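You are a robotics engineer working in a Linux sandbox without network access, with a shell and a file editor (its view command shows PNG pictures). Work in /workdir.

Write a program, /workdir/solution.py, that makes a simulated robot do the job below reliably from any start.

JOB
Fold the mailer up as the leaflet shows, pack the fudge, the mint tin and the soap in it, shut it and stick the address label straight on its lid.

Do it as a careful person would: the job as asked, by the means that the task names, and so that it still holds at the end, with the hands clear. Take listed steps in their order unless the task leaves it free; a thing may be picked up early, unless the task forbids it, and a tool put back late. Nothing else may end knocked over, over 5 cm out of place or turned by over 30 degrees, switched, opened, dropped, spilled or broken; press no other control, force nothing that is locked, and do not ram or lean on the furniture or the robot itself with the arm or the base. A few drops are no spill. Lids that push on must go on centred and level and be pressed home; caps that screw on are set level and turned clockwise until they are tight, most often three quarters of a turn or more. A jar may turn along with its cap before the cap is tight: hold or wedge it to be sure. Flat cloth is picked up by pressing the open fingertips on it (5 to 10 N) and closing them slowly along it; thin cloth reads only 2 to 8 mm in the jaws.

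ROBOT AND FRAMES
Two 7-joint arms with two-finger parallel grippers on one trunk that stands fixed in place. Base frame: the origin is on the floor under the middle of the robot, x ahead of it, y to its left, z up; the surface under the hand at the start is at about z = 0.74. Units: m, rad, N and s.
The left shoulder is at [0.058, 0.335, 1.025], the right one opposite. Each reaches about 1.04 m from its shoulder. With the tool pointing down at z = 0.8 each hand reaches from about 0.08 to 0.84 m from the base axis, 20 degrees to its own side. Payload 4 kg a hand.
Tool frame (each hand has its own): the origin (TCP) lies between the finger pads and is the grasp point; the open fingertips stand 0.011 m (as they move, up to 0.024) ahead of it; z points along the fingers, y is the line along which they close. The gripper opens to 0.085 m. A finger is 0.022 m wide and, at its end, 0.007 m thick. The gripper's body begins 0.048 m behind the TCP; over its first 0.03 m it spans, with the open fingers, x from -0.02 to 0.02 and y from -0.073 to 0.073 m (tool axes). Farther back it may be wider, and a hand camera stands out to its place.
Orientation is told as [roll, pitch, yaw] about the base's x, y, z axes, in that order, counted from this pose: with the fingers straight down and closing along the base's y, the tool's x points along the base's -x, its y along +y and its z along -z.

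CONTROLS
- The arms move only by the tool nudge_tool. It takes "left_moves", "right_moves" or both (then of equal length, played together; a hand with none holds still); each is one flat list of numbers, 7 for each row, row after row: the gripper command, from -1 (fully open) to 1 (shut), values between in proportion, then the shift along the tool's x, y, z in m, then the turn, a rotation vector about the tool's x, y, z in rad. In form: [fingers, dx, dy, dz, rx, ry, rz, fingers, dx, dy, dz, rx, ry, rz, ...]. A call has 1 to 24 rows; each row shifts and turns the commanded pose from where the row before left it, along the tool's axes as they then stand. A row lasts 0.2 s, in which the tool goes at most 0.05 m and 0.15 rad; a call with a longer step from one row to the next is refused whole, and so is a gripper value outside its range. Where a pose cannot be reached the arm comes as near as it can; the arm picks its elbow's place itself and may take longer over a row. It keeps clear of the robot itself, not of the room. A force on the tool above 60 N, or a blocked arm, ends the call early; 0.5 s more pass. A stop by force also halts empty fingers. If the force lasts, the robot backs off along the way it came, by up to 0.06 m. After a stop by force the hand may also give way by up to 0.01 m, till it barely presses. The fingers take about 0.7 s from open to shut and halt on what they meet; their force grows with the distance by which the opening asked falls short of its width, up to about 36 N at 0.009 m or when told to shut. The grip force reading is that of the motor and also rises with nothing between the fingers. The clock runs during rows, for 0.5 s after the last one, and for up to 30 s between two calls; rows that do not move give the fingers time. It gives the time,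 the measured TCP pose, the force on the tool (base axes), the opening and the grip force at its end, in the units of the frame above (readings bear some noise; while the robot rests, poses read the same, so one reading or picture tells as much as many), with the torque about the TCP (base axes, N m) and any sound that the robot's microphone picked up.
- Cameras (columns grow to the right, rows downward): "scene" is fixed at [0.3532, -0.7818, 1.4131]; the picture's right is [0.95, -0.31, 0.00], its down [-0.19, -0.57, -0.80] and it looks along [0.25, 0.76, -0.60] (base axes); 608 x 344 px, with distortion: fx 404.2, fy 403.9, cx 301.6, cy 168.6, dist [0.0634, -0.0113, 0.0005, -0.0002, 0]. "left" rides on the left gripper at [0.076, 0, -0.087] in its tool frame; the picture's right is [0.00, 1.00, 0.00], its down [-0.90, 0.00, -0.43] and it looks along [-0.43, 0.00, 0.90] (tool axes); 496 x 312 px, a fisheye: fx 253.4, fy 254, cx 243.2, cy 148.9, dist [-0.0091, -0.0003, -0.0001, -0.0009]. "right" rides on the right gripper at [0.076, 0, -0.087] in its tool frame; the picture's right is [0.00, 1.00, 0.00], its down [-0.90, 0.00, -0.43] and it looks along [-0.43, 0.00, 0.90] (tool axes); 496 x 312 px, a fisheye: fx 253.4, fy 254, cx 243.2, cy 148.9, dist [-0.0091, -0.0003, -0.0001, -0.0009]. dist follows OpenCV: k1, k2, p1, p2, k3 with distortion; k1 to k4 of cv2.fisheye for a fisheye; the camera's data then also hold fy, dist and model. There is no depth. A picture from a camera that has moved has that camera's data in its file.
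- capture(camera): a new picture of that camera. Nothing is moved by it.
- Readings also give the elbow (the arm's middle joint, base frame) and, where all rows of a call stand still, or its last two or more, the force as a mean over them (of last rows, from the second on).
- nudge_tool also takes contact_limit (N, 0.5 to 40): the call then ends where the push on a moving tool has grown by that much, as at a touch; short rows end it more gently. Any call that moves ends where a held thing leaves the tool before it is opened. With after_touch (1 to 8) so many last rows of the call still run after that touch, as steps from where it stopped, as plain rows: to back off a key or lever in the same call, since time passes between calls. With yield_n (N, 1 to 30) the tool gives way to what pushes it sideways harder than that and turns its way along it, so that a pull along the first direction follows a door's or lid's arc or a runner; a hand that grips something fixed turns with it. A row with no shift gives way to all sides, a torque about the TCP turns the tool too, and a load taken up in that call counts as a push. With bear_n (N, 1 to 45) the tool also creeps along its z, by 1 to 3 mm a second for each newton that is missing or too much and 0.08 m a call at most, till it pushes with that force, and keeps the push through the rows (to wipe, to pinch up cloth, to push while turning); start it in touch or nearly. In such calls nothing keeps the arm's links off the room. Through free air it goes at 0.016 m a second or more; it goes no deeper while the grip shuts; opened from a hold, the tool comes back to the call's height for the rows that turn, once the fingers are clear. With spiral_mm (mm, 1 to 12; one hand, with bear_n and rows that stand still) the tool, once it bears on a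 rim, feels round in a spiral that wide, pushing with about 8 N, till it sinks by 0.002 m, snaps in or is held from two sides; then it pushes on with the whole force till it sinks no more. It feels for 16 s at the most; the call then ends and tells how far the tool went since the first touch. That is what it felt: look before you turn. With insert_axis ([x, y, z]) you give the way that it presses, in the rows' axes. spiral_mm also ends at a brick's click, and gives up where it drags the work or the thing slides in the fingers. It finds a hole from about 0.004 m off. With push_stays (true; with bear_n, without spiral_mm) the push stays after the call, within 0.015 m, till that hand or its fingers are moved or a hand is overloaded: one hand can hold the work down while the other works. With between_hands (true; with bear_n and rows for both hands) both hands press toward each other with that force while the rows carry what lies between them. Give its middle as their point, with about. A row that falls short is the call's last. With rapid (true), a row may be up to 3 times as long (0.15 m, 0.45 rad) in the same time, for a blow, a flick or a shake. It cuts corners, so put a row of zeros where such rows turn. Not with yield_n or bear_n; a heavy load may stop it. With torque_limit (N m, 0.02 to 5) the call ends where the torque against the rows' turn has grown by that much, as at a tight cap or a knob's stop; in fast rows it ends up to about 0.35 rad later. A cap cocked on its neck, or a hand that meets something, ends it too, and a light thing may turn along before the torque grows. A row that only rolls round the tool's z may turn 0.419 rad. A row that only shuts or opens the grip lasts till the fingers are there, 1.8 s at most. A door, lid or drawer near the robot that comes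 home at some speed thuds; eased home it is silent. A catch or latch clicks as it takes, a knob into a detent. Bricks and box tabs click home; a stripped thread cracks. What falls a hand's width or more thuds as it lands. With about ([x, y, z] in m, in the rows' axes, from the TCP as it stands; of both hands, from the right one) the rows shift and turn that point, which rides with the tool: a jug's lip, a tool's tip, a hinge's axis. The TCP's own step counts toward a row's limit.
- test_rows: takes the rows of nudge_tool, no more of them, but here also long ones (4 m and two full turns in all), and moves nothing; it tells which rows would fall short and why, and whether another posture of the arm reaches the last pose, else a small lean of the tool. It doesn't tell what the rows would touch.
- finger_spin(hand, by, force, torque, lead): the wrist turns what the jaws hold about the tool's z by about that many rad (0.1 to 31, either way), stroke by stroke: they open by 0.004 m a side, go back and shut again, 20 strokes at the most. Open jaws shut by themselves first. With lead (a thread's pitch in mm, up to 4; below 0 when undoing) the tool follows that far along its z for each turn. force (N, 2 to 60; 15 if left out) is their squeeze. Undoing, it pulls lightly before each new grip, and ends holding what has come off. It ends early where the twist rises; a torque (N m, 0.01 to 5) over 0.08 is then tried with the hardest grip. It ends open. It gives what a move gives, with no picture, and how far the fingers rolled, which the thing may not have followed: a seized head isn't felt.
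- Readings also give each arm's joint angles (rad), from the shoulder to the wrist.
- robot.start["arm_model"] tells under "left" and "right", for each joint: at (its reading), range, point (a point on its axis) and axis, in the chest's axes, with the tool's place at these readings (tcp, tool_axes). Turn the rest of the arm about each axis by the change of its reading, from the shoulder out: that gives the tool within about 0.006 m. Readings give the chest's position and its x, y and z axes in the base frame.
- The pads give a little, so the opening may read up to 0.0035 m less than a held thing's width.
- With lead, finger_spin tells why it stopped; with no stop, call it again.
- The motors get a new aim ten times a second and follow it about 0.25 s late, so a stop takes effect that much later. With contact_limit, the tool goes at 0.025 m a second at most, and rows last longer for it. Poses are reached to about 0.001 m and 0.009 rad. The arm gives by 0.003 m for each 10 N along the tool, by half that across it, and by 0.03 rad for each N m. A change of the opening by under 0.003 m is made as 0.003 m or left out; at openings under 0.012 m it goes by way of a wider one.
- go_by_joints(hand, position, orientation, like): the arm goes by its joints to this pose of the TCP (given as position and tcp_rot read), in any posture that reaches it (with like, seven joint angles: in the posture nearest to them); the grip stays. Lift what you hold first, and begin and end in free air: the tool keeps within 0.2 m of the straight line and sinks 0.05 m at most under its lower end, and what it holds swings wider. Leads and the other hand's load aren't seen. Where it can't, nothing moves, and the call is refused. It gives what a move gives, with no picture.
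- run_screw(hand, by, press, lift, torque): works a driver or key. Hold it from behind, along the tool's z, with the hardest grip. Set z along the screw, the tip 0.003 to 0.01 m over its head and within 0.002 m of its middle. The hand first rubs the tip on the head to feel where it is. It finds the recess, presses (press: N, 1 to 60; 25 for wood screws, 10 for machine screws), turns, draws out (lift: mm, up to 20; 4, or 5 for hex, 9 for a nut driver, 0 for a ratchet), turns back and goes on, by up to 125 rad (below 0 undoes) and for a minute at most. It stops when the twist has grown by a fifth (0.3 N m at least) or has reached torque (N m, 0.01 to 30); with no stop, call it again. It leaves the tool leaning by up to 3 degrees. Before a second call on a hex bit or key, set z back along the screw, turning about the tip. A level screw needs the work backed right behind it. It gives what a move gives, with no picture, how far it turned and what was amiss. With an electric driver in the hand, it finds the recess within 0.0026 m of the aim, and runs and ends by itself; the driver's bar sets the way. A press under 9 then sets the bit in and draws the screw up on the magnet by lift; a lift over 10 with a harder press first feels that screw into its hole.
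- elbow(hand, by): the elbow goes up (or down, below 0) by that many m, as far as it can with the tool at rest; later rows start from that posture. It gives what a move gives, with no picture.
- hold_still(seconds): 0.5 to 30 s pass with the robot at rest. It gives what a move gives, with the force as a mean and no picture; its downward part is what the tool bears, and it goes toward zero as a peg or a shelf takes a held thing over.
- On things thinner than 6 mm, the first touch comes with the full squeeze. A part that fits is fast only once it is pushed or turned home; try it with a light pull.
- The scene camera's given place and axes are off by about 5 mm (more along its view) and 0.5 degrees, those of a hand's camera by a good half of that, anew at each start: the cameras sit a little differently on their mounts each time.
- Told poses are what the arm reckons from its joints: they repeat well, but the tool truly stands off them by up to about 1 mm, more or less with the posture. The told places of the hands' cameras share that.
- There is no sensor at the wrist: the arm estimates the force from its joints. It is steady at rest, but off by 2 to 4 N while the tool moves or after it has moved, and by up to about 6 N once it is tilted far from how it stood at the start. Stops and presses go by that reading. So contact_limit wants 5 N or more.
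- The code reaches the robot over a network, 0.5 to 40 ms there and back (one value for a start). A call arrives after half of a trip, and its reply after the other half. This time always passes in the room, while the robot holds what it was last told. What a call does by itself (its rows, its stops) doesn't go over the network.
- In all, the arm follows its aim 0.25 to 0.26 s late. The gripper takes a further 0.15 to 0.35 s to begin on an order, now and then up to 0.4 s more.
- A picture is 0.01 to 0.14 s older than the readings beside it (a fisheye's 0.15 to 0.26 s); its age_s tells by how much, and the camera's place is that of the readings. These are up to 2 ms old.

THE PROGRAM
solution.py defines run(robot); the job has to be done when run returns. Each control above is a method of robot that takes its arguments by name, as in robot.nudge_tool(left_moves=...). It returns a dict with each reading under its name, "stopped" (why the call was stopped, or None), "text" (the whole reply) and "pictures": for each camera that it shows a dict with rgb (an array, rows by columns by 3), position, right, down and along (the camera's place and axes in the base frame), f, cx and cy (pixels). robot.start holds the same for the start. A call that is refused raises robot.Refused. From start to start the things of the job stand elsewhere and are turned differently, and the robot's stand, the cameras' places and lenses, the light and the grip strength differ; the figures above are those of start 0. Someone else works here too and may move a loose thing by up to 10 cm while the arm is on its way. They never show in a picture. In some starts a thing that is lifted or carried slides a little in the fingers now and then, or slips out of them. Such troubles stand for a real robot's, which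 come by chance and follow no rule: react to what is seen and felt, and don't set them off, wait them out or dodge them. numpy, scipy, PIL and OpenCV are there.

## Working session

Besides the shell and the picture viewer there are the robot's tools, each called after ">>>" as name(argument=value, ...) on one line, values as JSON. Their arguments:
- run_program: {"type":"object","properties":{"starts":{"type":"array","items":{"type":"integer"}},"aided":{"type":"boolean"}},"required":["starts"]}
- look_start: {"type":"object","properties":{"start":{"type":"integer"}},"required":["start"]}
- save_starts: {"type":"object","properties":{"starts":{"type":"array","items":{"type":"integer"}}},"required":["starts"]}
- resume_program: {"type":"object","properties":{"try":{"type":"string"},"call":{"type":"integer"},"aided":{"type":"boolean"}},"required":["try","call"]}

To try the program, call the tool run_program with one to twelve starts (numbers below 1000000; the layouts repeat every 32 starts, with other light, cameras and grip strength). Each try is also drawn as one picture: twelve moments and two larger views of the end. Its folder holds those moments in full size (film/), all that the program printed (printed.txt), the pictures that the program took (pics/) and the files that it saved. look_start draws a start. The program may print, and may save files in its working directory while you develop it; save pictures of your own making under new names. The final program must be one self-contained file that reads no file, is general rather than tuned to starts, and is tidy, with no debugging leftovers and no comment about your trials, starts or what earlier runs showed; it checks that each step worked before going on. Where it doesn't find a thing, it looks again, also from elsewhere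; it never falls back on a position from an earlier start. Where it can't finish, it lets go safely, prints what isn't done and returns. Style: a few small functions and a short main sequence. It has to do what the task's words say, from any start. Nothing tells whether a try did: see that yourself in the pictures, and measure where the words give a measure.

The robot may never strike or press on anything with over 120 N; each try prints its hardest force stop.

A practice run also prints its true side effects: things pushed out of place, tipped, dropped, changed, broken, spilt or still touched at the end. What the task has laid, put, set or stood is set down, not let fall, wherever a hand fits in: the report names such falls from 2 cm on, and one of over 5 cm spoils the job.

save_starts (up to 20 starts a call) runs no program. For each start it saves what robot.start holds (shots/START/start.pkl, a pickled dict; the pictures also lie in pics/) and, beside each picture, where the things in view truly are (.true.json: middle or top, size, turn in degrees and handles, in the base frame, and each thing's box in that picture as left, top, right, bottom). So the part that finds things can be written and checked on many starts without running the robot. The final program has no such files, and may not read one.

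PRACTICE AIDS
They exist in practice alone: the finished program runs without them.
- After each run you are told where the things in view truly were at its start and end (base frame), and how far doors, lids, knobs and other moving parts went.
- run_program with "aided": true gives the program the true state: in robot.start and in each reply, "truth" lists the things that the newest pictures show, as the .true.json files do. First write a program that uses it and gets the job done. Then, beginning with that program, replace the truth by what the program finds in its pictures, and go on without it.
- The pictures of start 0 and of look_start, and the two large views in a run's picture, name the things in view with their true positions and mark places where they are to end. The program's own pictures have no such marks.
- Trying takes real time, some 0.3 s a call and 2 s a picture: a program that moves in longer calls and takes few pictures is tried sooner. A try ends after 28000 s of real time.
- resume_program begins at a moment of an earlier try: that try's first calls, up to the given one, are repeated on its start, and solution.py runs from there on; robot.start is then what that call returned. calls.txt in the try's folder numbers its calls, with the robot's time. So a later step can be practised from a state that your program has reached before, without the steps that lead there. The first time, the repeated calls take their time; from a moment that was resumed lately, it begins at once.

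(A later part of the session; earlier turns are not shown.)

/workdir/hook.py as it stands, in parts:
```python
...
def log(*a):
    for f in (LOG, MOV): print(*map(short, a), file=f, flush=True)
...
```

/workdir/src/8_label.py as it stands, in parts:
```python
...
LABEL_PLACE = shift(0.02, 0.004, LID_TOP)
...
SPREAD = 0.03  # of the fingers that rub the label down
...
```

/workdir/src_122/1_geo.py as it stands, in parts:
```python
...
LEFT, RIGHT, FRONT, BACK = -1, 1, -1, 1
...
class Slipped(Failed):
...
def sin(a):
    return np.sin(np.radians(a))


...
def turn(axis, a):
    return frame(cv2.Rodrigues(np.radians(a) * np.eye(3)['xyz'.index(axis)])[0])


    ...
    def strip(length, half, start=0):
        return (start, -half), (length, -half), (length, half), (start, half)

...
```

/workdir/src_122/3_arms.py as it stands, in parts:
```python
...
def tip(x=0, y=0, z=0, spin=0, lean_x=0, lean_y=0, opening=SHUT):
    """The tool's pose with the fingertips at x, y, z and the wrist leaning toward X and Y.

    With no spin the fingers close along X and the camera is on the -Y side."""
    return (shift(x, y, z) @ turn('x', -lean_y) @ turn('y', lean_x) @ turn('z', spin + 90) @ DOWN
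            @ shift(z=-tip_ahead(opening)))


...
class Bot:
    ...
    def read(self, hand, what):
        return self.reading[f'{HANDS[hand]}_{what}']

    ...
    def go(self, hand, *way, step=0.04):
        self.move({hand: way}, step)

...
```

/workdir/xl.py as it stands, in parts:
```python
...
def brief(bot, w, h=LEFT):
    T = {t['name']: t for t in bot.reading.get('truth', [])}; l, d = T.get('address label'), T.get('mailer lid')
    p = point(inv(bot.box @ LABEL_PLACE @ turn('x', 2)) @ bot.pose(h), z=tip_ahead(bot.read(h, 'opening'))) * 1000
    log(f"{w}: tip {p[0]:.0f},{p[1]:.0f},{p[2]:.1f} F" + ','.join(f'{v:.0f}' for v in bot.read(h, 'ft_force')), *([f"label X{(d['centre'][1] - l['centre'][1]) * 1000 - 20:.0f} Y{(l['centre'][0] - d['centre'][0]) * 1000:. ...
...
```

```bash
cd /workdir && ./l3 130 | grep -v "^let go\|^real\|^start\|^20 "
```

```text
loosened: tip 1,25,-0.8 F2,2,5 label X1 Y-2 yaw-90 t2 z8-12
stroked: tip 1,3,-1.0 F6,1,2 label X1 Y-2 yaw-90 t2 z8-12
0 0 15: tip 0,0,15.9 F1,1,-2 label X1 Y-2 yaw-90 t2 z8-12
35 [('address label', [0.668, 0.0, 0.756], 38, [0.725, 0.787]), ('mailer lid', [0.589, 0.023, 0.83])]
50 [('address label', [0.674, 0.0, 0.74], 0, [0.74, 0.74]), ('mailer lid', [0.612, 0.022, 0.83])]
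```

```bash
cd /workdir; ./e431 'loosen(bot); stroke(bot, [(0,-40,-5),(0,0,-5)]); trace(bot, [(0,0,15)])'
```

```text
1407 lines
```

>>> resume_program(try="123_start431", call=672, aided=true)

```text
start 431: the program ran to its end; ended at 1147 s after 27 calls; force stops 0; side effects: none; picture: runs/141_start431/film.png
truly, at the start (base frame, m): mailer middle [0.496, 0.001, 0.741], turned -93.0 degrees; fudge middle [0.788, 0.176, 0.748], turned -34.0 degrees; mailer inside top [0.5, 0.0, 0.743], turned -93.0 degrees; mint tin middle [0.607, 0.335, 0.748], turned -76.0 degrees; soap middle [0.72, 0.339, 0.748], turned -93.0 degrees; address label middle [0.537, -0.445, 0.816], turned -80.0 degrees; mailer right wall top middle [0.488, -0.17, 0.741], turned to 0.0 degrees (shut 90.0, open 0.0); mailer right outer wall middle [0.49, -0.132, 0.741], turned to -0.0 degrees (shut 90.0, open 0.0); mailer right inner wall middle [0.486, -0.207, 0.741], turned to 0.0 degrees (shut 90.0, open 0.0); mailer right back ear middle [0.582, -0.125, 0.741], turned to 0.0 degrees (shut 90.0, open 0.0); mailer left inner wall middle [0.507, 0.209, 0.741], turned to 0.0 degrees (shut 90.0, open 0.0); mailer right front ear middle [0.398, -0.116, 0.741], turned to -0.0 degrees (shut 90.0, open 0.0); mailer left wall top middle [0.505, 0.171, 0.741], turned to 0.0 degrees (shut 90.0, open 0.0); mailer right lid wing middle [0.676, -0.121, 0.741], turned to 0.0 degrees (shut 90.0, open 0.0); mailer left outer wall middle [0.503, 0.133, 0.741], turned to -0.0 degrees (shut 90.0, open 0.0); mailer back wall middle [0.59, -0.004, 0.741], turned to -0.0 degrees (shut 90.0, open 0.0)
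truly, at the end (base frame, m): address label middle [0.674, -0.001, 0.74], turned -91.0 degrees; label feeder middle [0.57, -0.439, 0.777], turned -80.0 degrees; mailer right wall top middle [0.532, -0.072, 0.81], turned to 90.5 degrees (shut 90.0, open 0.0); mailer left wall top middle [0.536, 0.118, 0.811], turned to 90.0 degrees (shut 90.0, open 0.0); mailer right outer wall middle [0.532, -0.076, 0.776], turned to 89.6 degrees (shut 90.0, open 0.0); mailer left outer wall middle [0.536, 0.121, 0.776], turned to 89.6 degrees (shut 90.0, open 0.0); mailer right inner wall middle [0.532, -0.068, 0.776], turned to 88.9 degrees (shut 90.0, open 0.0); mailer left inner wall middle [0.536, 0.114, 0.777], turned to 89.4 degrees (shut 90.0, open 0.0); mailer left lid wing middle [0.537, 0.11, 0.783], turned to 89.2 degrees (shut 90.0, open 0.0)
truly, parts that move: mailer right wall top turns from 90 (shut) to 0 (open) degrees: 0 at the start, 0 to 90.6 on the way, 90.5 at the end; mailer right outer wall turns from 90 (shut) to 0 (open) degrees: -0 at the start, -0 to 90.4 on the way, 89.6 at the end; mailer right inner wall turns from 90 (shut) to 0 (open) degrees: 0 at the start, 0 to 88.9 on the way, 88.9 at the end; mailer right back ear turns from 90 (shut) to 0 (open) degrees: 0 at the start, 0 to 0 on the way, 0 at the end; mailer left inner wall turns from 90 (shut) to 0 (open) degrees: 0 at the start, 0 to 89.4 on the way, 89.4 at the end; mailer right front ear turns from 90 (shut) to 0 (open) degrees: -0 at the start, -0 to -0 on the way, -0 at the end; mailer left wall top turns from 90 (shut) to 0 (open) degrees: 0 at the start, 0 to 90.1 on the way, 90 at the end; mailer right lid wing turns from 90 (shut) to 0 (open) degrees: 0 at the start, 0 to 93.1 on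 the way, 93.1 at the end
```

```bash
cd /workdir && ./l3 130 | grep -v "^let go\|^real\|^start\|^20 "; ./e431 'loosen(bot); trace(bot, [(0,25,10),(0,-38,10),(0,-38,-5),(0,-38,-5),(0,-38,10),(0,0,15)])'
```

```text
loosened: tip 1,25,-0.8 F2,2,5 label X1 Y-2 yaw-90 t2 z8-12
stroked: tip 2,-2,-1.0 F-4,2,5 label X1 Y-2 yaw-90 t2 z8-12
0 0 15: tip 1,0,15.7 F1,2,-3 label X1 Y-2 yaw-90 t2 z8-12
35 [('address label', [0.658, -0.001, 0.767], 49), ('mailer lid', [0.588, 0.022, 0.83])]
50 [('address label', [0.674, -0.001, 0.74], 0, [0.74, 0.74]), ('mailer lid', [0.612, 0.021, 0.83])]
1407 lines
```

>>> resume_program(try="123_start431", call=672, aided=true)

```text
start 431: the program ran to its end; ended at 1151 s after 30 calls; force stops 0; side effects: none; picture: runs/142_start431/film.png
truly, at the start (base frame, m): mailer middle [0.496, 0.001, 0.741], turned -93.0 degrees; fudge middle [0.788, 0.176, 0.748], turned -34.0 degrees; mailer inside top [0.5, 0.0, 0.743], turned -93.0 degrees; mint tin middle [0.607, 0.335, 0.748], turned -76.0 degrees; soap middle [0.72, 0.339, 0.748], turned -93.0 degrees; address label middle [0.537, -0.445, 0.816], turned -80.0 degrees; mailer right wall top middle [0.488, -0.17, 0.741], turned to 0.0 degrees (shut 90.0, open 0.0); mailer right outer wall middle [0.49, -0.132, 0.741], turned to -0.0 degrees (shut 90.0, open 0.0); mailer right inner wall middle [0.486, -0.207, 0.741], turned to 0.0 degrees (shut 90.0, open 0.0); mailer right back ear middle [0.582, -0.125, 0.741], turned to 0.0 degrees (shut 90.0, open 0.0); mailer left inner wall middle [0.507, 0.209, 0.741], turned to 0.0 degrees (shut 90.0, open 0.0); mailer right front ear middle [0.398, -0.116, 0.741], turned to -0.0 degrees (shut 90.0, open 0.0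); mailer left wall top middle [0.505, 0.171, 0.741], turned to 0.0 degrees (shut 90.0, open 0.0); mailer right lid wing middle [0.676, -0.121, 0.741], turned to 0.0 degrees (shut 90.0, open 0.0); mailer left outer wall middle [0.503, 0.133, 0.741], turned to -0.0 degrees (shut 90.0, open 0.0); mailer back wall middle [0.59, -0.004, 0.741], turned to -0.0 degrees (shut 90.0, open 0.0)
truly, at the end (base frame, m): address label middle [0.674, -0.001, 0.74], turned -92.0 degrees; label feeder middle [0.57, -0.439, 0.777], turned -80.0 degrees; mailer left wall top middle [0.537, 0.119, 0.811], turned to 90.0 degrees (shut 90.0, open 0.0); mailer right wall top middle [0.532, -0.072, 0.81], turned to 90.5 degrees (shut 90.0, open 0.0); mailer left outer wall middle [0.538, 0.122, 0.776], turned to 89.6 degrees (shut 90.0, open 0.0); mailer right outer wall middle [0.532, -0.075, 0.776], turned to 89.6 degrees (shut 90.0, open 0.0); mailer left inner wall middle [0.537, 0.115, 0.777], turned to 89.4 degrees (shut 90.0, open 0.0); mailer left lid wing middle [0.539, 0.111, 0.783], turned to 89.2 degrees (shut 90.0, open 0.0); mailer right inner wall middle [0.532, -0.068, 0.776], turned to 88.9 degrees (shut 90.0, open 0.0)
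truly, parts that move: mailer right wall top turns from 90 (shut) to 0 (open) degrees: 0 at the start, 0 to 90.6 on the way, 90.5 at the end; mailer right outer wall turns from 90 (shut) to 0 (open) degrees: -0 at the start, -0 to 90.4 on the way, 89.6 at the end; mailer right inner wall turns from 90 (shut) to 0 (open) degrees: 0 at the start, 0 to 88.9 on the way, 88.9 at the end; mailer right back ear turns from 90 (shut) to 0 (open) degrees: 0 at the start, 0 to 0 on the way, 0 at the end; mailer left inner wall turns from 90 (shut) to 0 (open) degrees: 0 at the start, 0 to 89.4 on the way, 89.4 at the end; mailer right front ear turns from 90 (shut) to 0 (open) degrees: -0 at the start, -0 to -0 on the way, -0 at the end; mailer left wall top turns from 90 (shut) to 0 (open) degrees: 0 at the start, 0 to 90.1 on the way, 90 at the end; mailer right lid wing turns from 90 (shut) to 0 (open) degrees: 0 at the start, 0 to 93.1 on the way, 93.1 at the end
```

```bash
cd /workdir && ./l3 130 | grep -v "^let go\|^real\|^start\|^20 "
```

```text
loosened: tip 1,25,-0.8 F2,2,5 label X1 Y-2 yaw-90 t2 z8-12
0 25 10: tip 1,24,11.0 F-0,1,-3 label X1 Y-2 yaw-90 t2 z8-12
0 -38 10: tip 1,-38,11.4 F3,2,0 label X1 Y-2 yaw-90 t2 z8-12
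0 -38 -5: tip 1,-38,-1.0 F-2,2,7 label X1 Y-2 yaw-90 t2 z8-12
0 -38 -5: tip 1,-38,-1.0 F-2,2,7 label X1 Y-2 yaw-90 t2 z8-12
0 -38 10: tip 1,-38,10.9 F0,0,-1 label X1 Y-2 yaw-90 t2 z8-12
0 0 15: tip 1,0,15.7 F-1,1,-2 label X1 Y-2 yaw-90 t2 z8-12
35 [('address label', [0.668, 0.0, 0.757], 38, [0.725, 0.788]), ('mailer lid', [0.589, 0.022, 0.831])]
50 [('address label', [0.674, -0.001, 0.74], 0, [0.74, 0.74]), ('mailer lid', [0.613, 0.022, 0.83])]
```

```bash
cd /workdir; for r in 102 103 104 121; do echo "--- $r" runs/${r}_*; python3 - $r <<'E'
import sys,glob,re
d=glob.glob(f'/workdir/runs/{sys.argv[1]}_*')[0]
for l in open(d+'/log.txt'):
    if '>>' in l and 'tip_slow' in l or l.startswith(('==','real','let go','20 ')): continue
    l=re.sub(r", \[0\.[78]\d*, 0\.8\d*\]","",l.strip()); l=re.sub(r" r \[[^]]*\] w6. F\[[^]]*\]","",l); l=l.replace("'address label', ","").replace(', None, None','').replace('0.','.').replace(', ',',')
    print(l[:150])
E
done
```

```text
--- 102 runs/102_start313
press l [-89.1   2.    1.5] w64 F[-.9,2.2,29.1] r [-24.5 -39.5   4.4] w40 F[-1.6,-1.5,8.2] [([.532,.005,.81],-91.0,2)] [([.535,.024,.808],91.5)]
rubbed l [-89.    2.    1.4] w63 F[-1.0,2.2,29.0] r [-24.9  39.7   4.3] w41 F[-1.8,-.6,5.3] [([.532,.005,.81],-91.0,2)] [([.535,.024,.808],91.5)]
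35 [([.587,.004,.833],32),('mailer lid',[.588,.024,.83])]
50 [([.611,.004,.832],47),('mailer lid',[.612,.024,.829])]
--- 103 runs/103_start313
press r [-24.4 -39.7   5.1] w40 F[-1.8,-.9,7.4] [([.532,.005,.81],-91.0,2)] [([.535,.024,.808],91.5)]
press r [-24.8 -19.8   5.6] w40 F[-.3,-3.4,8.0] [([.552,.005,.811],-91.0,2)] [([.535,.024,.808],91.5)]
press r [-24.4   .5   6.2] w40 F[-.8,-3.7,9.4] [([.552,.005,.811],-91.0,2)] [([.535,.024,.808],91.5)]
press r [-24.5  2.8   6.7] w40 F[-1.1,-3.1,1.1] [([.552,.005,.811],-91.0,2)] [([.535,.024,.808],91.5)]
press r [-24.5  39.9   7.1] w40 F[-2.2,-1.8,1.2] [([.552,.005,.811],-91.0,2)] [([.535,.024,.808],91.5)]
35 [([.662,.004,.764],45),('mailer lid',[.588,.025,.83])]
--- 104 runs/104_start313
press l [-98.3   1.    1.8] w63 F[-1.1,-2.2,27.7] r [ -.4 -34.6  -3. ] w40 F[-2.5,-2.2,1.9] [([.532,.005,.81],-91.0,2)] [([.535,.024,.808],91.5)]
rubbed l [-98.3   1.1   1.8] w63 F[-1.0,-2.3,27.5] r [-2.6 35.4 -. ] w40 F[-8.0,.9,11.0] [([.532,.005,.81],-91.0,2)] [([.535,.024,.808],91.5)]
35 [([.586,.005,.833],33),('mailer lid',[.588,.025,.83])]
--- 121 runs/121_start313
rubbed 4.0 l [ 1.7 -.9 -1. ] w30 F[-1.9,-2.6,5.1] [([.532,.005,.81],-91.0,2)] [([.535,.024,.808],91.5)]
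rubbed 4.1 l [-9.9 -1.2 -.9] w30 F[-4.3,-1.5,7.9] [([.532,.005,.81],-91.0,2)] [([.535,.024,.808],91.5)]
rubbed 4.2 l [12.4 -1.8 -.8] w30 F[-2.8,-2.7,8.5] [([.532,.005,.81],-91.0,2)] [([.535,.024,.808],91.5)]
>> 576 rim_held:1065 stopped in row 3 (right hand): the held thing left the tool; the commanded pose is now the measured one
38 [([.591,.004,.834],36),('mailer lid',[.593,.024,.83])]
```

```bash
cd /workdir; cat >> xl.py <<'E'
def lab(bot): return {t['name']: t for t in bot.reading.get('truth', [])}.get('address label')
def leaned(bot, x, y, z, a): return bot.box @ LABEL_PLACE @ turn('x', 2) @ tip(x / 1000, y / 1000, z / 1000 + 0.009 * abs(sin(a)), 180, 0, a, SPREAD)
def presses(bot, plan):
    for i, (y, depth, step, a) in enumerate(plan):
        bot.go(LEFT, leaned(bot, 0, y, 8, a), step=0.02)
        bot.go(LEFT, leaned(bot, 0, y, -depth, a), step=step / 1000); f = bot.read(LEFT, 'ft_force')[2]; t = lab(bot)['tilt']
        bot.go(LEFT, leaned(bot, 0, y, 8, a), step=0.01); l = lab(bot)
        cling = l['centre'][2] > 0.8125
        log('P', i, y, depth, step, a, f, t, l['centre'], l['yaw'], l['tilt'], 'CLING' * cling)
        if cling:
            for b in (a, a + 17, a): bot.go(LEFT, leaned(bot, 0, y, -5, b), step=0.006)
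            bot.go(LEFT, leaned(bot, 0, y, 8, a), step=0.01); brief(bot, 'freed')
E
./e431 'loosen(bot); trace(bot, [(0,25,8)]); R = np.random.default_rng(1); presses(bot, [(int(R.choice([25,20,0,-10])), int(R.choice([2,5,12,22])), int(R.choice([2,6,20])), int(R.choice([0,3,3,12]))) for _ in range(70)])'
```

```text
1419 lines
```

>>> resume_program(try="123_start431", call=672, aided=true)

```text
start 431: the program ran to its end; ended at 1426 s after 266 calls; force stops 0; side effects: none; picture: runs/143_start431/film.png
truly, at the start (base frame, m): mailer middle [0.496, 0.001, 0.741], turned -93.0 degrees; fudge middle [0.788, 0.176, 0.748], turned -34.0 degrees; mailer inside top [0.5, 0.0, 0.743], turned -93.0 degrees; mint tin middle [0.607, 0.335, 0.748], turned -76.0 degrees; soap middle [0.72, 0.339, 0.748], turned -93.0 degrees; address label middle [0.537, -0.445, 0.816], turned -80.0 degrees; mailer right wall top middle [0.488, -0.17, 0.741], turned to 0.0 degrees (shut 90.0, open 0.0); mailer right outer wall middle [0.49, -0.132, 0.741], turned to -0.0 degrees (shut 90.0, open 0.0); mailer right inner wall middle [0.486, -0.207, 0.741], turned to 0.0 degrees (shut 90.0, open 0.0); mailer right back ear middle [0.582, -0.125, 0.741], turned to 0.0 degrees (shut 90.0, open 0.0); mailer left inner wall middle [0.507, 0.209, 0.741], turned to 0.0 degrees (shut 90.0, open 0.0); mailer right front ear middle [0.398, -0.116, 0.741], turned to -0.0 degrees (shut 90.0, open 0.0); mailer left wall top middle [0.505, 0.171, 0.741], turned to 0.0 degrees (shut 90.0, open 0.0); mailer right lid wing middle [0.676, -0.121, 0.741], turned to 0.0 degrees (shut 90.0, open 0.0); mailer left outer wall middle [0.503, 0.133, 0.741], turned to -0.0 degrees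 (shut 90.0, open 0.0); mailer back wall middle [0.59, -0.004, 0.741], turned to -0.0 degrees (shut 90.0, open 0.0)
truly, at the end (base frame, m): address label middle [0.538, 0.002, 0.81], turned -89.0 degrees; label feeder middle [0.57, -0.439, 0.777], turned -80.0 degrees; mailer right wall top middle [0.539, -0.072, 0.811], turned to 89.2 degrees (shut 90.0, open 0.0); mailer left wall top middle [0.539, 0.119, 0.811], turned to 89.6 degrees (shut 90.0, open 0.0); mailer right outer wall middle [0.539, -0.075, 0.776], turned to 89.6 degrees (shut 90.0, open 0.0); mailer left outer wall middle [0.539, 0.122, 0.776], turned to 89.6 degrees (shut 90.0, open 0.0); mailer right inner wall middle [0.539, -0.068, 0.777], turned to 90.2 degrees (shut 90.0, open 0.0); mailer left inner wall middle [0.539, 0.115, 0.777], turned to 89.8 degrees (shut 90.0, open 0.0); mailer left lid wing middle [0.54, 0.111, 0.783], turned to 89.2 degrees (shut 90.0, open 0.0)
truly, parts that move: mailer right wall top turns from 90 (shut) to 0 (open) degrees: 0 at the start, 0 to 90.6 on the way, 89.2 at the end; mailer right outer wall turns from 90 (shut) to 0 (open) degrees: -0 at the start, -0 to 90.4 on the way, 89.6 at the end; mailer right inner wall turns from 90 (shut) to 0 (open) degrees: 0 at the start, 0 to 90.2 on the way, 90.2 at the end; mailer right back ear turns from 90 (shut) to 0 (open) degrees: 0 at the start, 0 to 0 on the way, 0 at the end; mailer left inner wall turns from 90 (shut) to 0 (open) degrees: 0 at the start, 0 to 89.8 on the way, 89.8 at the end; mailer right front ear turns from 90 (shut) to 0 (open) degrees: -0 at the start, -0 to -0 on the way, -0 at the end; mailer left wall top turns from 90 (shut) to 0 (open) degrees: 0 at the start, 0 to 90.1 on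 the way, 89.6 at the end; mailer right lid wing turns from 90 (shut) to 0 (open) degrees: 0 at the start, 0 to 93.1 on the way, 93 at the end
```

```bash
cd /workdir && ./l3 130 | grep -v "^let go\|^start\|^20 " | awk '/^P/{k=$8" "$9$10$11$12$13$14; if(k==p) next; p=k} {print}'
```

```text
loosened: tip 1,25,-0.8 F1,1,5 label X1 Y-2 yaw-90 t2 z8-12
0 25 8: tip 1,25,9.0 F0,1,-3 label X1 Y-2 yaw-90 t2 z8-12
P 0 20 12 20 12 17.6 2 [0.533, 0.003, 0.81] -90 2 
P 3 20 22 2 3 30.1 2 [0.534, 0.003, 0.81] -90 2 
P 4 0 12 2 0 16.6 2 [0.533, 0.004, 0.81] -90 2 
P 5 -10 22 20 3 30.8 2 [0.534, 0.004, 0.81] -90 2 
P 10 25 22 2 3 29.5 1 [0.536, 0.006, 0.81] -90 2 
P 11 20 5 2 12 6.7 2 [0.536, 0.006, 0.81] -90 2 
P 22 20 22 6 3 29 2 [0.537, 0.007, 0.81] -89 2 
P 28 25 22 20 12 30.5 2 [0.539, 0.009, 0.81] -89 2 
P 36 20 22 20 3 29.8 2 [0.54, 0.01, 0.81] -89 2 
P 37 0 12 20 0 16.5 2 [0.54, 0.01, 0.811] -89 1 
P 38 20 12 6 12 17.4 2 [0.54, 0.01, 0.81] -89 2 
P 48 0 2 6 3 0.7 2 [0.54, 0.01, 0.815] -89 2 CLING
freed: tip -0,-1,8.2 F-0,1,-2 label X2 Y-1 yaw-89 t0 z12-12
P 49 -10 5 2 3 7.9 2 [0.54, 0.01, 0.81] -89 2 
P 50 0 12 2 3 17.1 2 [0.54, 0.01, 0.815] -89 3 CLING
freed: tip 0,-1,7.9 F-0,1,-3 label X2 Y-1 yaw-89 t2 z9-12
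P 51 -10 22 2 3 32.6 2 [0.54, 0.01, 0.81] -89 2 
35 [('address label', [0.594, 0.001, 0.831], 31), ('mailer lid', [0.594, 0.023, 0.829])]
50 [('address label', [0.617, 0.001, 0.831], 45), ('mailer lid', [0.617, 0.022, 0.829])]
real 766.4
```

```bash
cd /workdir && ./l3 130 | grep "^P" | awk '$2>=28{printf "%s:y%s d%s s%s a%s%s | ", $2,$3,$4,$5,$6,($NF=="CLING"?" CLING":"")}'; grep -c ">>" runs/143*/log.txt; grep ">>" runs/143*/log.txt | sed 's/.*presses/presses/' | cut -c1-90 | sort | uniq -c | sort -rn | head -5; grep -B3 -A1 CLING runs/143*/log.txt | cut -c1-120
```

```text
28:y25 d22 s20 a12 | 29:y-10 d22 s2 a3 | 30:y0 d5 s20 a0 | 31:y-10 d12 s2 a3 | 32:y20 d22 s20 a3 | 33:y20 d2 s20 a3 | 34:y-10 d22 s20 a12 | 35:y-10 d2 s2 a3 | 36:y20 d22 s20 a3 | 37:y0 d12 s20 a0 | 38:y20 d12 s6 a12 | 39:y-10 d22 s6 a12 | 40:y25 d12 s2 a0 | 41:y0 d22 s20 a0 | 42:y-10 d22 s2 a0 | 43:y-10 d22 s6 a0 | 44:y25 d5 s20 a3 | 45:y25 d12 s20 a0 | 46:y0 d5 s6 a0 | 47:y0 d5 s6 a3 | 48:y0 d2 s6 a3 CLING | 49:y-10 d5 s2 a3 | 50:y0 d12 s2 a3 CLING | 51:y-10 d22 s2 a3 | 52:y25 d22 s2 a3 | 53:y-10 d12 s20 a0 | 54:y-10 d22 s2 a0 | 55:y25 d5 s2 a0 | 56:y-10 d5 s20 a12 | 57:y25 d12 s20 a0 | 58:y25 d5 s2 a3 | 59:y20 d12 s6 a3 | 60:y25 d12 s6 a12 | 61:y0 d12 s6 a3 | 62:y20 d5 s6 a3 | 63:y25 d2 s2 a0 | 64:y20 d5 s2 a3 | 65:y0 d5 s20 a3 | 66:y25 d22 s20 a12 | 67:y25 d22 s20 a12 | 68:y0 d12 s6 a12 | 69:y-10 d12 s6 a3 | 25
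     13 presses:1336 stopped in row 3 (left hand): the held thing left the tool; the commanded pos
      7 presses:1336 stopped in row 4 (left hand): the held thing left the tool; the commanded pos
      2 presses:1336 stopped in row 2 (left hand): the held thing left the tool; the commanded pos
      1    >> 261 tip_slow:1299 stopped in row 3 (left hand): the held thing left the tool; the co
      1    >> 256 tip_slow:1295 stopped in row 3 (left hand): the held thing left the tool; the co
P 45 25 12 20 0 16.7 2 [0.54, 0.01, 0.81] -89 2 
P 46 0 5 6 0 6.7 2 [0.54, 0.01, 0.81] -89 2 
P 47 0 5 6 3 6.9 2 [0.54, 0.01, 0.81] -89 2 
P 48 0 2 6 3 0.7 2 [0.54, 0.01, 0.815] -89 2 CLING
freed: tip -0,-1,8.2 F-0,1,-2 label X2 Y-1 yaw-89 t0 z12-12
P 49 -10 5 2 3 7.9 2 [0.54, 0.01, 0.81] -89 2 
P 50 0 12 2 3 17.1 2 [0.54, 0.01, 0.815] -89 3 CLING
freed: tip 0,-1,7.9 F-0,1,-3 label X2 Y-1 yaw-89 t2 z9-12
```

```bash
cd /workdir; ./e431 'spread(bot, [(0,25,-12,34),(0,25,-12,38),(0,25,-12,34),(0,25,-12,30),(0,25,-5,30),(0,18,-5,30),(0,18,10,30)])'
```

```text
1419 lines
```

>>> resume_program(try="123_start431", call=672, aided=true)

```text
start 431: the program ran to its end; ended at 1149 s after 26 calls; force stops 0; side effects: none; picture: runs/144_start431/film.png
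truly, at the start (base frame, m): mailer middle [0.496, 0.001, 0.741], turned -93.0 degrees; fudge middle [0.788, 0.176, 0.748], turned -34.0 degrees; mailer inside top [0.5, 0.0, 0.743], turned -93.0 degrees; mint tin middle [0.607, 0.335, 0.748], turned -76.0 degrees; soap middle [0.72, 0.339, 0.748], turned -93.0 degrees; address label middle [0.537, -0.445, 0.816], turned -80.0 degrees; mailer right wall top middle [0.488, -0.17, 0.741], turned to 0.0 degrees (shut 90.0, open 0.0); mailer right outer wall middle [0.49, -0.132, 0.741], turned to -0.0 degrees (shut 90.0, open 0.0); mailer right inner wall middle [0.486, -0.207, 0.741], turned to 0.0 degrees (shut 90.0, open 0.0); mailer right back ear middle [0.582, -0.125, 0.741], turned to 0.0 degrees (shut 90.0, open 0.0); mailer left inner wall middle [0.507, 0.209, 0.741], turned to 0.0 degrees (shut 90.0, open 0.0); mailer right front ear middle [0.398, -0.116, 0.741], turned to -0.0 degrees (shut 90.0, open 0.0); mailer left wall top middle [0.505, 0.171, 0.741], turned to 0.0 degrees (shut 90.0, open 0.0); mailer right lid wing middle [0.676, -0.121, 0.741], turned to 0.0 degrees (shut 90.0, open 0.0); mailer left outer wall middle [0.503, 0.133, 0.741], turned to -0.0 degrees (shut 90.0, open 0.0); mailer back wall middle [0.59, -0.004, 0.741], turned to -0.0 degrees (shut 90.0, open 0.0)
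truly, at the end (base frame, m): address label middle [0.674, -0.004, 0.74], turned -91.0 degrees; label feeder middle [0.57, -0.439, 0.777], turned -80.0 degrees; mailer right wall top middle [0.532, -0.072, 0.81], turned to 90.5 degrees (shut 90.0, open 0.0); mailer left wall top middle [0.537, 0.118, 0.811], turned to 90.0 degrees (shut 90.0, open 0.0); mailer right outer wall middle [0.532, -0.075, 0.776], turned to 89.6 degrees (shut 90.0, open 0.0); mailer left outer wall middle [0.538, 0.122, 0.776], turned to 89.6 degrees (shut 90.0, open 0.0); mailer right inner wall middle [0.532, -0.068, 0.776], turned to 88.9 degrees (shut 90.0, open 0.0); mailer left inner wall middle [0.537, 0.115, 0.777], turned to 89.4 degrees (shut 90.0, open 0.0); mailer left lid wing middle [0.538, 0.111, 0.783], turned to 89.2 degrees (shut 90.0, open 0.0)
truly, parts that move: mailer right wall top turns from 90 (shut) to 0 (open) degrees: 0 at the start, 0 to 90.6 on the way, 90.5 at the end; mailer right outer wall turns from 90 (shut) to 0 (open) degrees: -0 at the start, -0 to 90.4 on the way, 89.6 at the end; mailer right inner wall turns from 90 (shut) to 0 (open) degrees: 0 at the start, 0 to 88.9 on the way, 88.9 at the end; mailer right back ear turns from 90 (shut) to 0 (open) degrees: 0 at the start, 0 to 0 on the way, 0 at the end; mailer left inner wall turns from 90 (shut) to 0 (open) degrees: 0 at the start, 0 to 89.4 on the way, 89.4 at the end; mailer right front ear turns from 90 (shut) to 0 (open) degrees: -0 at the start, -0 to -0 on the way, -0 at the end; mailer left wall top turns from 90 (shut) to 0 (open) degrees: 0 at the start, 0 to 90.1 on the way, 90 at the end; mailer right lid wing turns from 90 (shut) to 0 (open) degrees: 0 at the start, 0 to 93.1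 on the way, 93.1 at the end
```

```bash
cd /workdir && ./l3 130 | grep -v "^let go\|^real\|^start\|^20 "
```

```text
0 25 -12 w34/36 g1: tip 2,27,-1.2 F-1,2,16 label X3 Y-2 yaw-90 t2 z8-12
0 25 -12 w38/40 g2: tip 2,26,-1.3 F-3,2,14 label X5 Y-2 yaw-90 t2 z8-12
0 25 -12 w34/37 g1: tip 2,27,-2.1 F-0,2,12 label X5 Y-2 yaw-90 t2 z8-12
0 25 -12 w30/27 g1: tip 2,27,-1.2 F-0,2,15 label X5 Y-2 yaw-90 t2 z8-12
0 25 -5 w30/27 g0: tip 2,27,-0.9 F2,0,5 label X5 Y-2 yaw-90 t2 z8-12
0 18 -5 w30/30 g0: tip 1,20,-1.0 F0,2,4 label X5 Y-2 yaw-90 t2 z8-12
0 18 10 w30/30 g0: tip 0,19,10.1 F-0,2,-1 label X5 Y-2 yaw-90 t2 z8-12
35 [('address label', [0.674, -0.004, 0.74], 0, [0.74, 0.741]), ('mailer lid', [0.59, 0.023, 0.83])]
50 [('address label', [0.674, -0.004, 0.74], 0, [0.74, 0.74]), ('mailer lid', [0.613, 0.022, 0.829])]
```

```bash
cd /workdir; ./e431 'loosen(bot); trace(bot, [(0,25,15),(-68,-25,15)], 0.01); stroke(bot, [(-68,-25,-8),(-68,-25,-8),(-68,-25,30),(-68,-25,30)]*3, 0.04); trace(bot, [(0,0,15),(0,0,-5),(0,0,-5),(0,0,15)])'
```

```text
1419 lines
```

>>> resume_program(try="123_start431", call=672, aided=true)

```text
start 431: the program ran to its end; ended at 1153 s after 31 calls; force stops 0; side effects: none; picture: runs/145_start431/film.png
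truly, at the start (base frame, m): mailer middle [0.496, 0.001, 0.741], turned -93.0 degrees; fudge middle [0.788, 0.176, 0.748], turned -34.0 degrees; mailer inside top [0.5, 0.0, 0.743], turned -93.0 degrees; mint tin middle [0.607, 0.335, 0.748], turned -76.0 degrees; soap middle [0.72, 0.339, 0.748], turned -93.0 degrees; address label middle [0.537, -0.445, 0.816], turned -80.0 degrees; mailer right wall top middle [0.488, -0.17, 0.741], turned to 0.0 degrees (shut 90.0, open 0.0); mailer right outer wall middle [0.49, -0.132, 0.741], turned to -0.0 degrees (shut 90.0, open 0.0); mailer right inner wall middle [0.486, -0.207, 0.741], turned to 0.0 degrees (shut 90.0, open 0.0); mailer right back ear middle [0.582, -0.125, 0.741], turned to 0.0 degrees (shut 90.0, open 0.0); mailer left inner wall middle [0.507, 0.209, 0.741], turned to 0.0 degrees (shut 90.0, open 0.0); mailer right front ear middle [0.398, -0.116, 0.741], turned to -0.0 degrees (shut 90.0, open 0.0); mailer left wall top middle [0.505, 0.171, 0.741], turned to 0.0 degrees (shut 90.0, open 0.0); mailer right lid wing middle [0.676, -0.121, 0.741], turned to 0.0 degrees (shut 90.0, open 0.0); mailer left outer wall middle [0.503, 0.133, 0.741], turned to -0.0 degrees (shut 90.0, open 0.0); mailer back wall middle [0.59, -0.004, 0.741], turned to -0.0 degrees (shut 90.0, open 0.0)
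truly, at the end (base frame, m): address label middle [0.673, -0.001, 0.74], turned -91.0 degrees; label feeder middle [0.57, -0.439, 0.777], turned -80.0 degrees; mailer right wall top middle [0.533, -0.072, 0.81], turned to 90.5 degrees (shut 90.0, open 0.0); mailer left wall top middle [0.537, 0.118, 0.811], turned to 90.0 degrees (shut 90.0, open 0.0); mailer right outer wall middle [0.533, -0.075, 0.776], turned to 89.6 degrees (shut 90.0, open 0.0); mailer left outer wall middle [0.537, 0.122, 0.776], turned to 89.6 degrees (shut 90.0, open 0.0); mailer right inner wall middle [0.533, -0.068, 0.776], turned to 88.9 degrees (shut 90.0, open 0.0); mailer left inner wall middle [0.537, 0.114, 0.777], turned to 89.4 degrees (shut 90.0, open 0.0); mailer left lid wing middle [0.538, 0.11, 0.783], turned to 89.2 degrees (shut 90.0, open 0.0)
truly, parts that move: mailer right wall top turns from 90 (shut) to 0 (open) degrees: 0 at the start, 0 to 90.6 on the way, 90.5 at the end; mailer right outer wall turns from 90 (shut) to 0 (open) degrees: -0 at the start, -0 to 90.4 on the way, 89.6 at the end; mailer right inner wall turns from 90 (shut) to 0 (open) degrees: 0 at the start, 0 to 88.9 on the way, 88.9 at the end; mailer right back ear turns from 90 (shut) to 0 (open) degrees: 0 at the start, 0 to 0 on the way, 0 at the end; mailer left inner wall turns from 90 (shut) to 0 (open) degrees: 0 at the start, 0 to 89.4 on the way, 89.4 at the end; mailer right front ear turns from 90 (shut) to 0 (open) degrees: -0 at the start, -0 to -0 on the way, -0 at the end; mailer left wall top turns from 90 (shut) to 0 (open) degrees: 0 at the start, 0 to 90.1 on the way, 90 at the end; mailer right lid wing turns from 90 (shut) to 0 (open) degrees: 0 at the start, 0 to 93.1 on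 the way, 93.1 at the end
```

```bash
cd /workdir && ./l3 130 | grep -v "^let go\|^real\|^start\|^20 "
```

```text
loosened: tip 1,25,-0.9 F4,2,5 label X1 Y-2 yaw-90 t2 z8-12
0 25 15: tip 1,24,15.8 F0,1,-3 label X1 Y-2 yaw-90 t2 z8-12
-68 -25 15: tip -67,-25,16.0 F2,-1,-1 label X1 Y-2 yaw-90 t2 z8-12
stroked: tip -67,-25,30.8 F1,1,-1 label X1 Y-2 yaw-90 t2 z8-12
0 0 15: tip 1,-0,16.1 F-0,3,-1 label X1 Y-2 yaw-90 t2 z8-12
0 0 -5: tip 1,-0,-0.8 F0,2,7 label X1 Y-2 yaw-90 t2 z8-12
0 0 -5: tip 1,-0,-0.8 F0,2,7 label X1 Y-2 yaw-90 t2 z8-12
0 0 15: tip 1,-0,16.2 F0,1,-3 label X1 Y-2 yaw-90 t2 z8-12
35 [('address label', [0.673, -0.001, 0.747], 20, [0.729, 0.764]), ('mailer lid', [0.589, 0.023, 0.83])]
50 [('address label', [0.673, -0.001, 0.74], 0, [0.74, 0.74]), ('mailer lid', [0.613, 0.021, 0.829])]
```

```bash
cd /workdir; ./e431 'loosen(bot); bot.move({h: [shift(x=0.02) @ bot.aim[h]] for h in HANDS}, step=0.005); brief(bot, "slid"); bot.move({h: [shift(x=-0.02) @ bot.aim[h]] for h in HANDS}, step=0.005); trace(bot, [(0,25,15)])'
```

```text
1419 lines
```

>>> resume_program(try="123_start431", call=672, aided=true)

```text
start 431: the program ran to its end; ended at 1145 s after 27 calls; force stops 0; side effects: none; picture: runs/146_start431/film.png
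truly, at the start (base frame, m): mailer middle [0.496, 0.001, 0.741], turned -93.0 degrees; fudge middle [0.788, 0.176, 0.748], turned -34.0 degrees; mailer inside top [0.5, 0.0, 0.743], turned -93.0 degrees; mint tin middle [0.607, 0.335, 0.748], turned -76.0 degrees; soap middle [0.72, 0.339, 0.748], turned -93.0 degrees; address label middle [0.537, -0.445, 0.816], turned -80.0 degrees; mailer right wall top middle [0.488, -0.17, 0.741], turned to 0.0 degrees (shut 90.0, open 0.0); mailer right outer wall middle [0.49, -0.132, 0.741], turned to -0.0 degrees (shut 90.0, open 0.0); mailer right inner wall middle [0.486, -0.207, 0.741], turned to 0.0 degrees (shut 90.0, open 0.0); mailer right back ear middle [0.582, -0.125, 0.741], turned to 0.0 degrees (shut 90.0, open 0.0); mailer left inner wall middle [0.507, 0.209, 0.741], turned to 0.0 degrees (shut 90.0, open 0.0); mailer right front ear middle [0.398, -0.116, 0.741], turned to -0.0 degrees (shut 90.0, open 0.0); mailer left wall top middle [0.505, 0.171, 0.741], turned to 0.0 degrees (shut 90.0, open 0.0); mailer right lid wing middle [0.676, -0.121, 0.741], turned to 0.0 degrees (shut 90.0, open 0.0); mailer left outer wall middle [0.503, 0.133, 0.741], turned to -0.0 degrees (shut 90.0, open 0.0); mailer back wall middle [0.59, -0.004, 0.741], turned to -0.0 degrees (shut 90.0, open 0.0)
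truly, at the end (base frame, m): address label middle [0.683, -0.001, 0.74], turned -92.0 degrees; label feeder middle [0.57, -0.439, 0.777], turned -80.0 degrees; mailer right wall top middle [0.542, -0.073, 0.81], turned to 90.5 degrees (shut 90.0, open 0.0); mailer left wall top middle [0.549, 0.118, 0.811], turned to 90.0 degrees (shut 90.0, open 0.0); mailer right outer wall middle [0.542, -0.076, 0.776], turned to 89.6 degrees (shut 90.0, open 0.0); mailer left outer wall middle [0.549, 0.121, 0.776], turned to 89.6 degrees (shut 90.0, open 0.0); mailer right inner wall middle [0.542, -0.069, 0.776], turned to 88.9 degrees (shut 90.0, open 0.0); mailer left inner wall middle [0.549, 0.114, 0.777], turned to 89.4 degrees (shut 90.0, open 0.0); mailer left lid wing middle [0.55, 0.11, 0.783], turned to 89.2 degrees (shut 90.0, open 0.0)
truly, parts that move: mailer right wall top turns from 90 (shut) to 0 (open) degrees: 0 at the start, 0 to 90.6 on the way, 90.5 at the end; mailer right outer wall turns from 90 (shut) to 0 (open) degrees: -0 at the start, -0 to 90.4 on the way, 89.6 at the end; mailer right inner wall turns from 90 (shut) to 0 (open) degrees: 0 at the start, 0 to 88.9 on the way, 88.9 at the end; mailer right back ear turns from 90 (shut) to 0 (open) degrees: 0 at the start, 0 to 0 on the way, 0 at the end; mailer left inner wall turns from 90 (shut) to 0 (open) degrees: 0 at the start, 0 to 89.4 on the way, 89.4 at the end; mailer right front ear turns from 90 (shut) to 0 (open) degrees: -0 at the start, -0 to -0 on the way, -0 at the end; mailer left wall top turns from 90 (shut) to 0 (open) degrees: 0 at the start, 0 to 90.1 on the way, 90 at the end; mailer right lid wing turns from 90 (shut) to 0 (open) degrees: 0 at the start, 0 to 93.1 on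 the way, 93.1 at the end
```

```bash
cd /workdir && ./l3 130 | grep -v "^let go\|^real\|^start\|^20 "; grep -A1 "loosened" runs/146*/moves.txt | cut -c1-220; ./e431 'loosen(bot); trace(bot, [(0,25,15),(0,-40,15),(0,-40,-5),(0,36,-5),(0,36,15)])'
```

```text
loosened: tip 1,25,-0.8 F2,2,5 label X1 Y-2 yaw-90 t2 z8-12
slid: tip 1,45,-1.2 F-2,2,6 label X1 Y-2 yaw-91 t1 z10-12
0 25 15: tip 1,25,15.8 F2,1,-4 label X1 Y-3 yaw-92 t2 z8-12
35 [('address label', [0.673, -0.001, 0.767], 46), ('mailer lid', [0.599, 0.022, 0.829])]
50 [('address label', [0.683, -0.001, 0.74], 0, [0.74, 0.74]), ('mailer lid', [0.62, 0.021, 0.83])]
loosened: tip 1,25,-0.8 F2,2,5 label X1 Y-2 yaw-90 t2 z8-12
7 one:1346<run:1258 t1112 l:e-1,-1,4 F-2,2,6 w30 g0 J0.4,1.0,-0.4,1.1,0.4,1.2,-0.8 r:e-2,1,9 F-6,-2,18 w63 g6 J-0.1,0.8,-0.4,1.7,-0.4,0.7,-1.4 B=90
1419 lines
```

>>> resume_program(try="123_start431", call=672, aided=true)

```text
start 431: the program ran to its end; ended at 1151 s after 29 calls; force stops 0; side effects: none; picture: runs/147_start431/film.png
truly, at the start (base frame, m): mailer middle [0.496, 0.001, 0.741], turned -93.0 degrees; fudge middle [0.788, 0.176, 0.748], turned -34.0 degrees; mailer inside top [0.5, 0.0, 0.743], turned -93.0 degrees; mint tin middle [0.607, 0.335, 0.748], turned -76.0 degrees; soap middle [0.72, 0.339, 0.748], turned -93.0 degrees; address label middle [0.537, -0.445, 0.816], turned -80.0 degrees; mailer right wall top middle [0.488, -0.17, 0.741], turned to 0.0 degrees (shut 90.0, open 0.0); mailer right outer wall middle [0.49, -0.132, 0.741], turned to -0.0 degrees (shut 90.0, open 0.0); mailer right inner wall middle [0.486, -0.207, 0.741], turned to 0.0 degrees (shut 90.0, open 0.0); mailer right back ear middle [0.582, -0.125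, 0.741], turned to 0.0 degrees (shut 90.0, open 0.0); mailer left inner wall middle [0.507, 0.209, 0.741], turned to 0.0 degrees (shut 90.0, open 0.0); mailer right front ear middle [0.398, -0.116, 0.741], turned to -0.0 degrees (shut 90.0, open 0.0); mailer left wall top middle [0.505, 0.171, 0.741], turned to 0.0 degrees (shut 90.0, open 0.0); mailer right lid wing middle [0.676, -0.121, 0.741], turned to 0.0 degrees (shut 90.0, open 0.0); mailer left outer wall middle [0.503, 0.133, 0.741], turned to -0.0 degrees (shut 90.0, open 0.0); mailer back wall middle [0.59, -0.004, 0.741], turned to -0.0 degrees (shut 90.0, open 0.0)
truly, at the end (base frame, m): address label middle [0.677, -0.001, 0.74], turned -91.0 degrees; label feeder middle [0.57, -0.439, 0.777], turned -80.0 degrees; mailer left wall top middle [0.537, 0.119, 0.811], turned to 90.0 degrees (shut 90.0, open 0.0); mailer right wall top middle [0.532, -0.071, 0.81], turned to 90.6 degrees (shut 90.0, open 0.0); mailer left outer wall middle [0.537, 0.122, 0.776], turned to 89.6 degrees (shut 90.0, open 0.0); mailer right outer wall middle [0.532, -0.075, 0.776], turned to 89.6 degrees (shut 90.0, open 0.0); mailer left lid wing middle [0.538, 0.111, 0.786], turned to 89.2 degrees (shut 90.0, open 0.0); mailer right lid wing middle [0.533, -0.062, 0.786], turned to 93.1 degrees (shut 90.0, open 0.0)
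truly, parts that move: mailer right wall top turns from 90 (shut) to 0 (open) degrees: 0 at the start, 0 to 90.6 on the way, 90.6 at the end; mailer right outer wall turns from 90 (shut) to 0 (open) degrees: -0 at the start, -0 to 90.4 on the way, 89.6 at the end; mailer right inner wall turns from 90 (shut) to 0 (open) degrees: 0 at the start, 0 to 88.8 on the way, 88.8 at the end; mailer right back ear turns from 90 (shut) to 0 (open) degrees: 0 at the start, 0 to 0 on the way, 0 at the end; mailer left inner wall turns from 90 (shut) to 0 (open) degrees: 0 at the start, 0 to 89.5 on the way, 89.5 at the end; mailer right front ear turns from 90 (shut) to 0 (open) degrees: -0 at the start, -0 to -0 on the way, -0 at the end; mailer left wall top turns from 90 (shut) to 0 (open) degrees: 0 at the start, 0 to 90.1 on the way, 90 at the end; mailer right lid wing turns from 90 (shut) to 0 (open) degrees: 0 at the start, 0 to 93.1 on the way, 93.1 at the end
```

```bash
cd /workdir && ./l3 130 | grep -v "^let go\|^real\|^start\|^20 "
```

```text
loosened: tip 1,25,-0.8 F2,2,5 label X1 Y-2 yaw-90 t2 z8-12
0 25 15: tip 1,24,16.0 F1,1,-3 label X1 Y-2 yaw-90 t2 z8-12
0 -40 15: tip 0,-40,16.3 F2,2,-2 label X1 Y-2 yaw-90 t2 z8-12
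0 -40 -5: tip 1,-40,-1.1 F-0,2,8 label X1 Y-2 yaw-90 t2 z8-12
0 36 -5: tip 2,35,-0.2 F-4,1,7 label X1 Y0 yaw-90 t1 z12-13
0 36 15: tip 0,36,16.2 F0,2,-3 label X1 Y0 yaw-90 t1 z12-14
35 [('address label', [0.677, -0.001, 0.74], 0, [0.74, 0.741]), ('mailer lid', [0.592, 0.022, 0.832])]
50 [('address label', [0.677, -0.001, 0.74], 0, [0.74, 0.74]), ('mailer lid', [0.616, 0.022, 0.831])]
```

```bash
cd /workdir; sed -n '/^def STEPS/,/^RESUME/p' runs/096_*/solution.py | cut -c1-260 | head -12; grep -n -B8 "^def STEPS" runs/096_*/solution.py | cut -c1-220; sed -n '/^def stick_label/,/^def label_mailer/p' src_084/8_label.py | tail -16; grep -n -A6 "^def press" src_084/8_label.py; ./e431 'loosen(bot); rub_label(bot)'
```

```text
def STEPS():
    return [tip_slow]
def withdraw(bot): pass

RESUME = [b'\x80\x04\x95\xd8\x07\x00\x00\x00\x00\x00\x00}\x94(\x8c\x05heard\x94\x8c\x13heard: click, click\x94\x8c\x03aim\x94}\x94(J\xff\xff\xff\xff\x8c\x16numpy._core.multiarray\x94\x8c\x0c_reconstruct\x94\x93\x94\x8c\x05numpy\x94\x8c\x07ndarray\x94\x93\x94K\
1254-    bot.move({h: [0.05, up(at(h, 0, 0.13), 0.08), at(h, 0, 0.115)] for h in HANDS})
1255-    bot.move({h: [at(h, 0, 0.095)] for h in HANDS}, step=0.005)
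1256-    for a in angles:
1257-        bot.move({h: [at(h, b, 0.095) for b in (a - 5, a)] for h in HANDS})
1258-        if pics: bot.note(bot.robot.capture(camera='scene'))
1259-        log(a, [(t['name'], t['centre'], t.get('tilt'), t.get('foot_top_z')) for t in bot.reading.get('truth', []) if t['name'] in ('address label', 'mailer', 'mailer lid')])
1260-    bot.move({h: [at(h, b, 0.095) for b in range(a, -1, -5)] for h in HANDS})
1261-    bot.move({h: [at(h, 0, 0.14), up(at(h, 0, 0.2), 0.1)] for h in HANDS}); show(bot, 'let go'); bot.views()
1262:def STEPS():
        bot.go(RIGHT, up(bot.aim[RIGHT], 0.05))
        return False
    press_label(bot, 0.02)
    bot.taken = {}
    bot.go(RIGHT, 0.012, bot.aim[RIGHT] @ shift(y=0.006))
    bot.go(RIGHT, aim @ by_tab(roll, -0.03, 0.025, 50) @ shift(y=0.006), step=0.005)
    bot.go(RIGHT, aim @ by_tab(roll, -0.05, 0.08), bot.perch(RIGHT))
    for y in (-0.01, -0.038, 0.038):
        press_label(bot, y)
    bot.go(LEFT, up(bot.aim[LEFT], 0.05), OPEN, bot.box @ LABEL_PLACE @ LABEL_VIEW)
    if not near(label_offset(bot, LEFT, bot.box @ LABEL_PLACE), 0.012, 5):
        raise Failed('the label is not stuck on straight')
    return True


def label_mailer(bot):
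81:def press_label(bot, y):
82-    pose = bot.box @ LABEL_PLACE @ tip(0, y, 0, 180, 0, 5, 0.04)
83-    bot.go(LEFT, 0.04, up(bot.aim[LEFT], 0.03), up(pose, 0.02), up(pose, 0.005))
84-    bot.go(LEFT, up(pose, -0.012), step=0.004)
85-
86-
87-def stick_label(bot):
1419 lines
```

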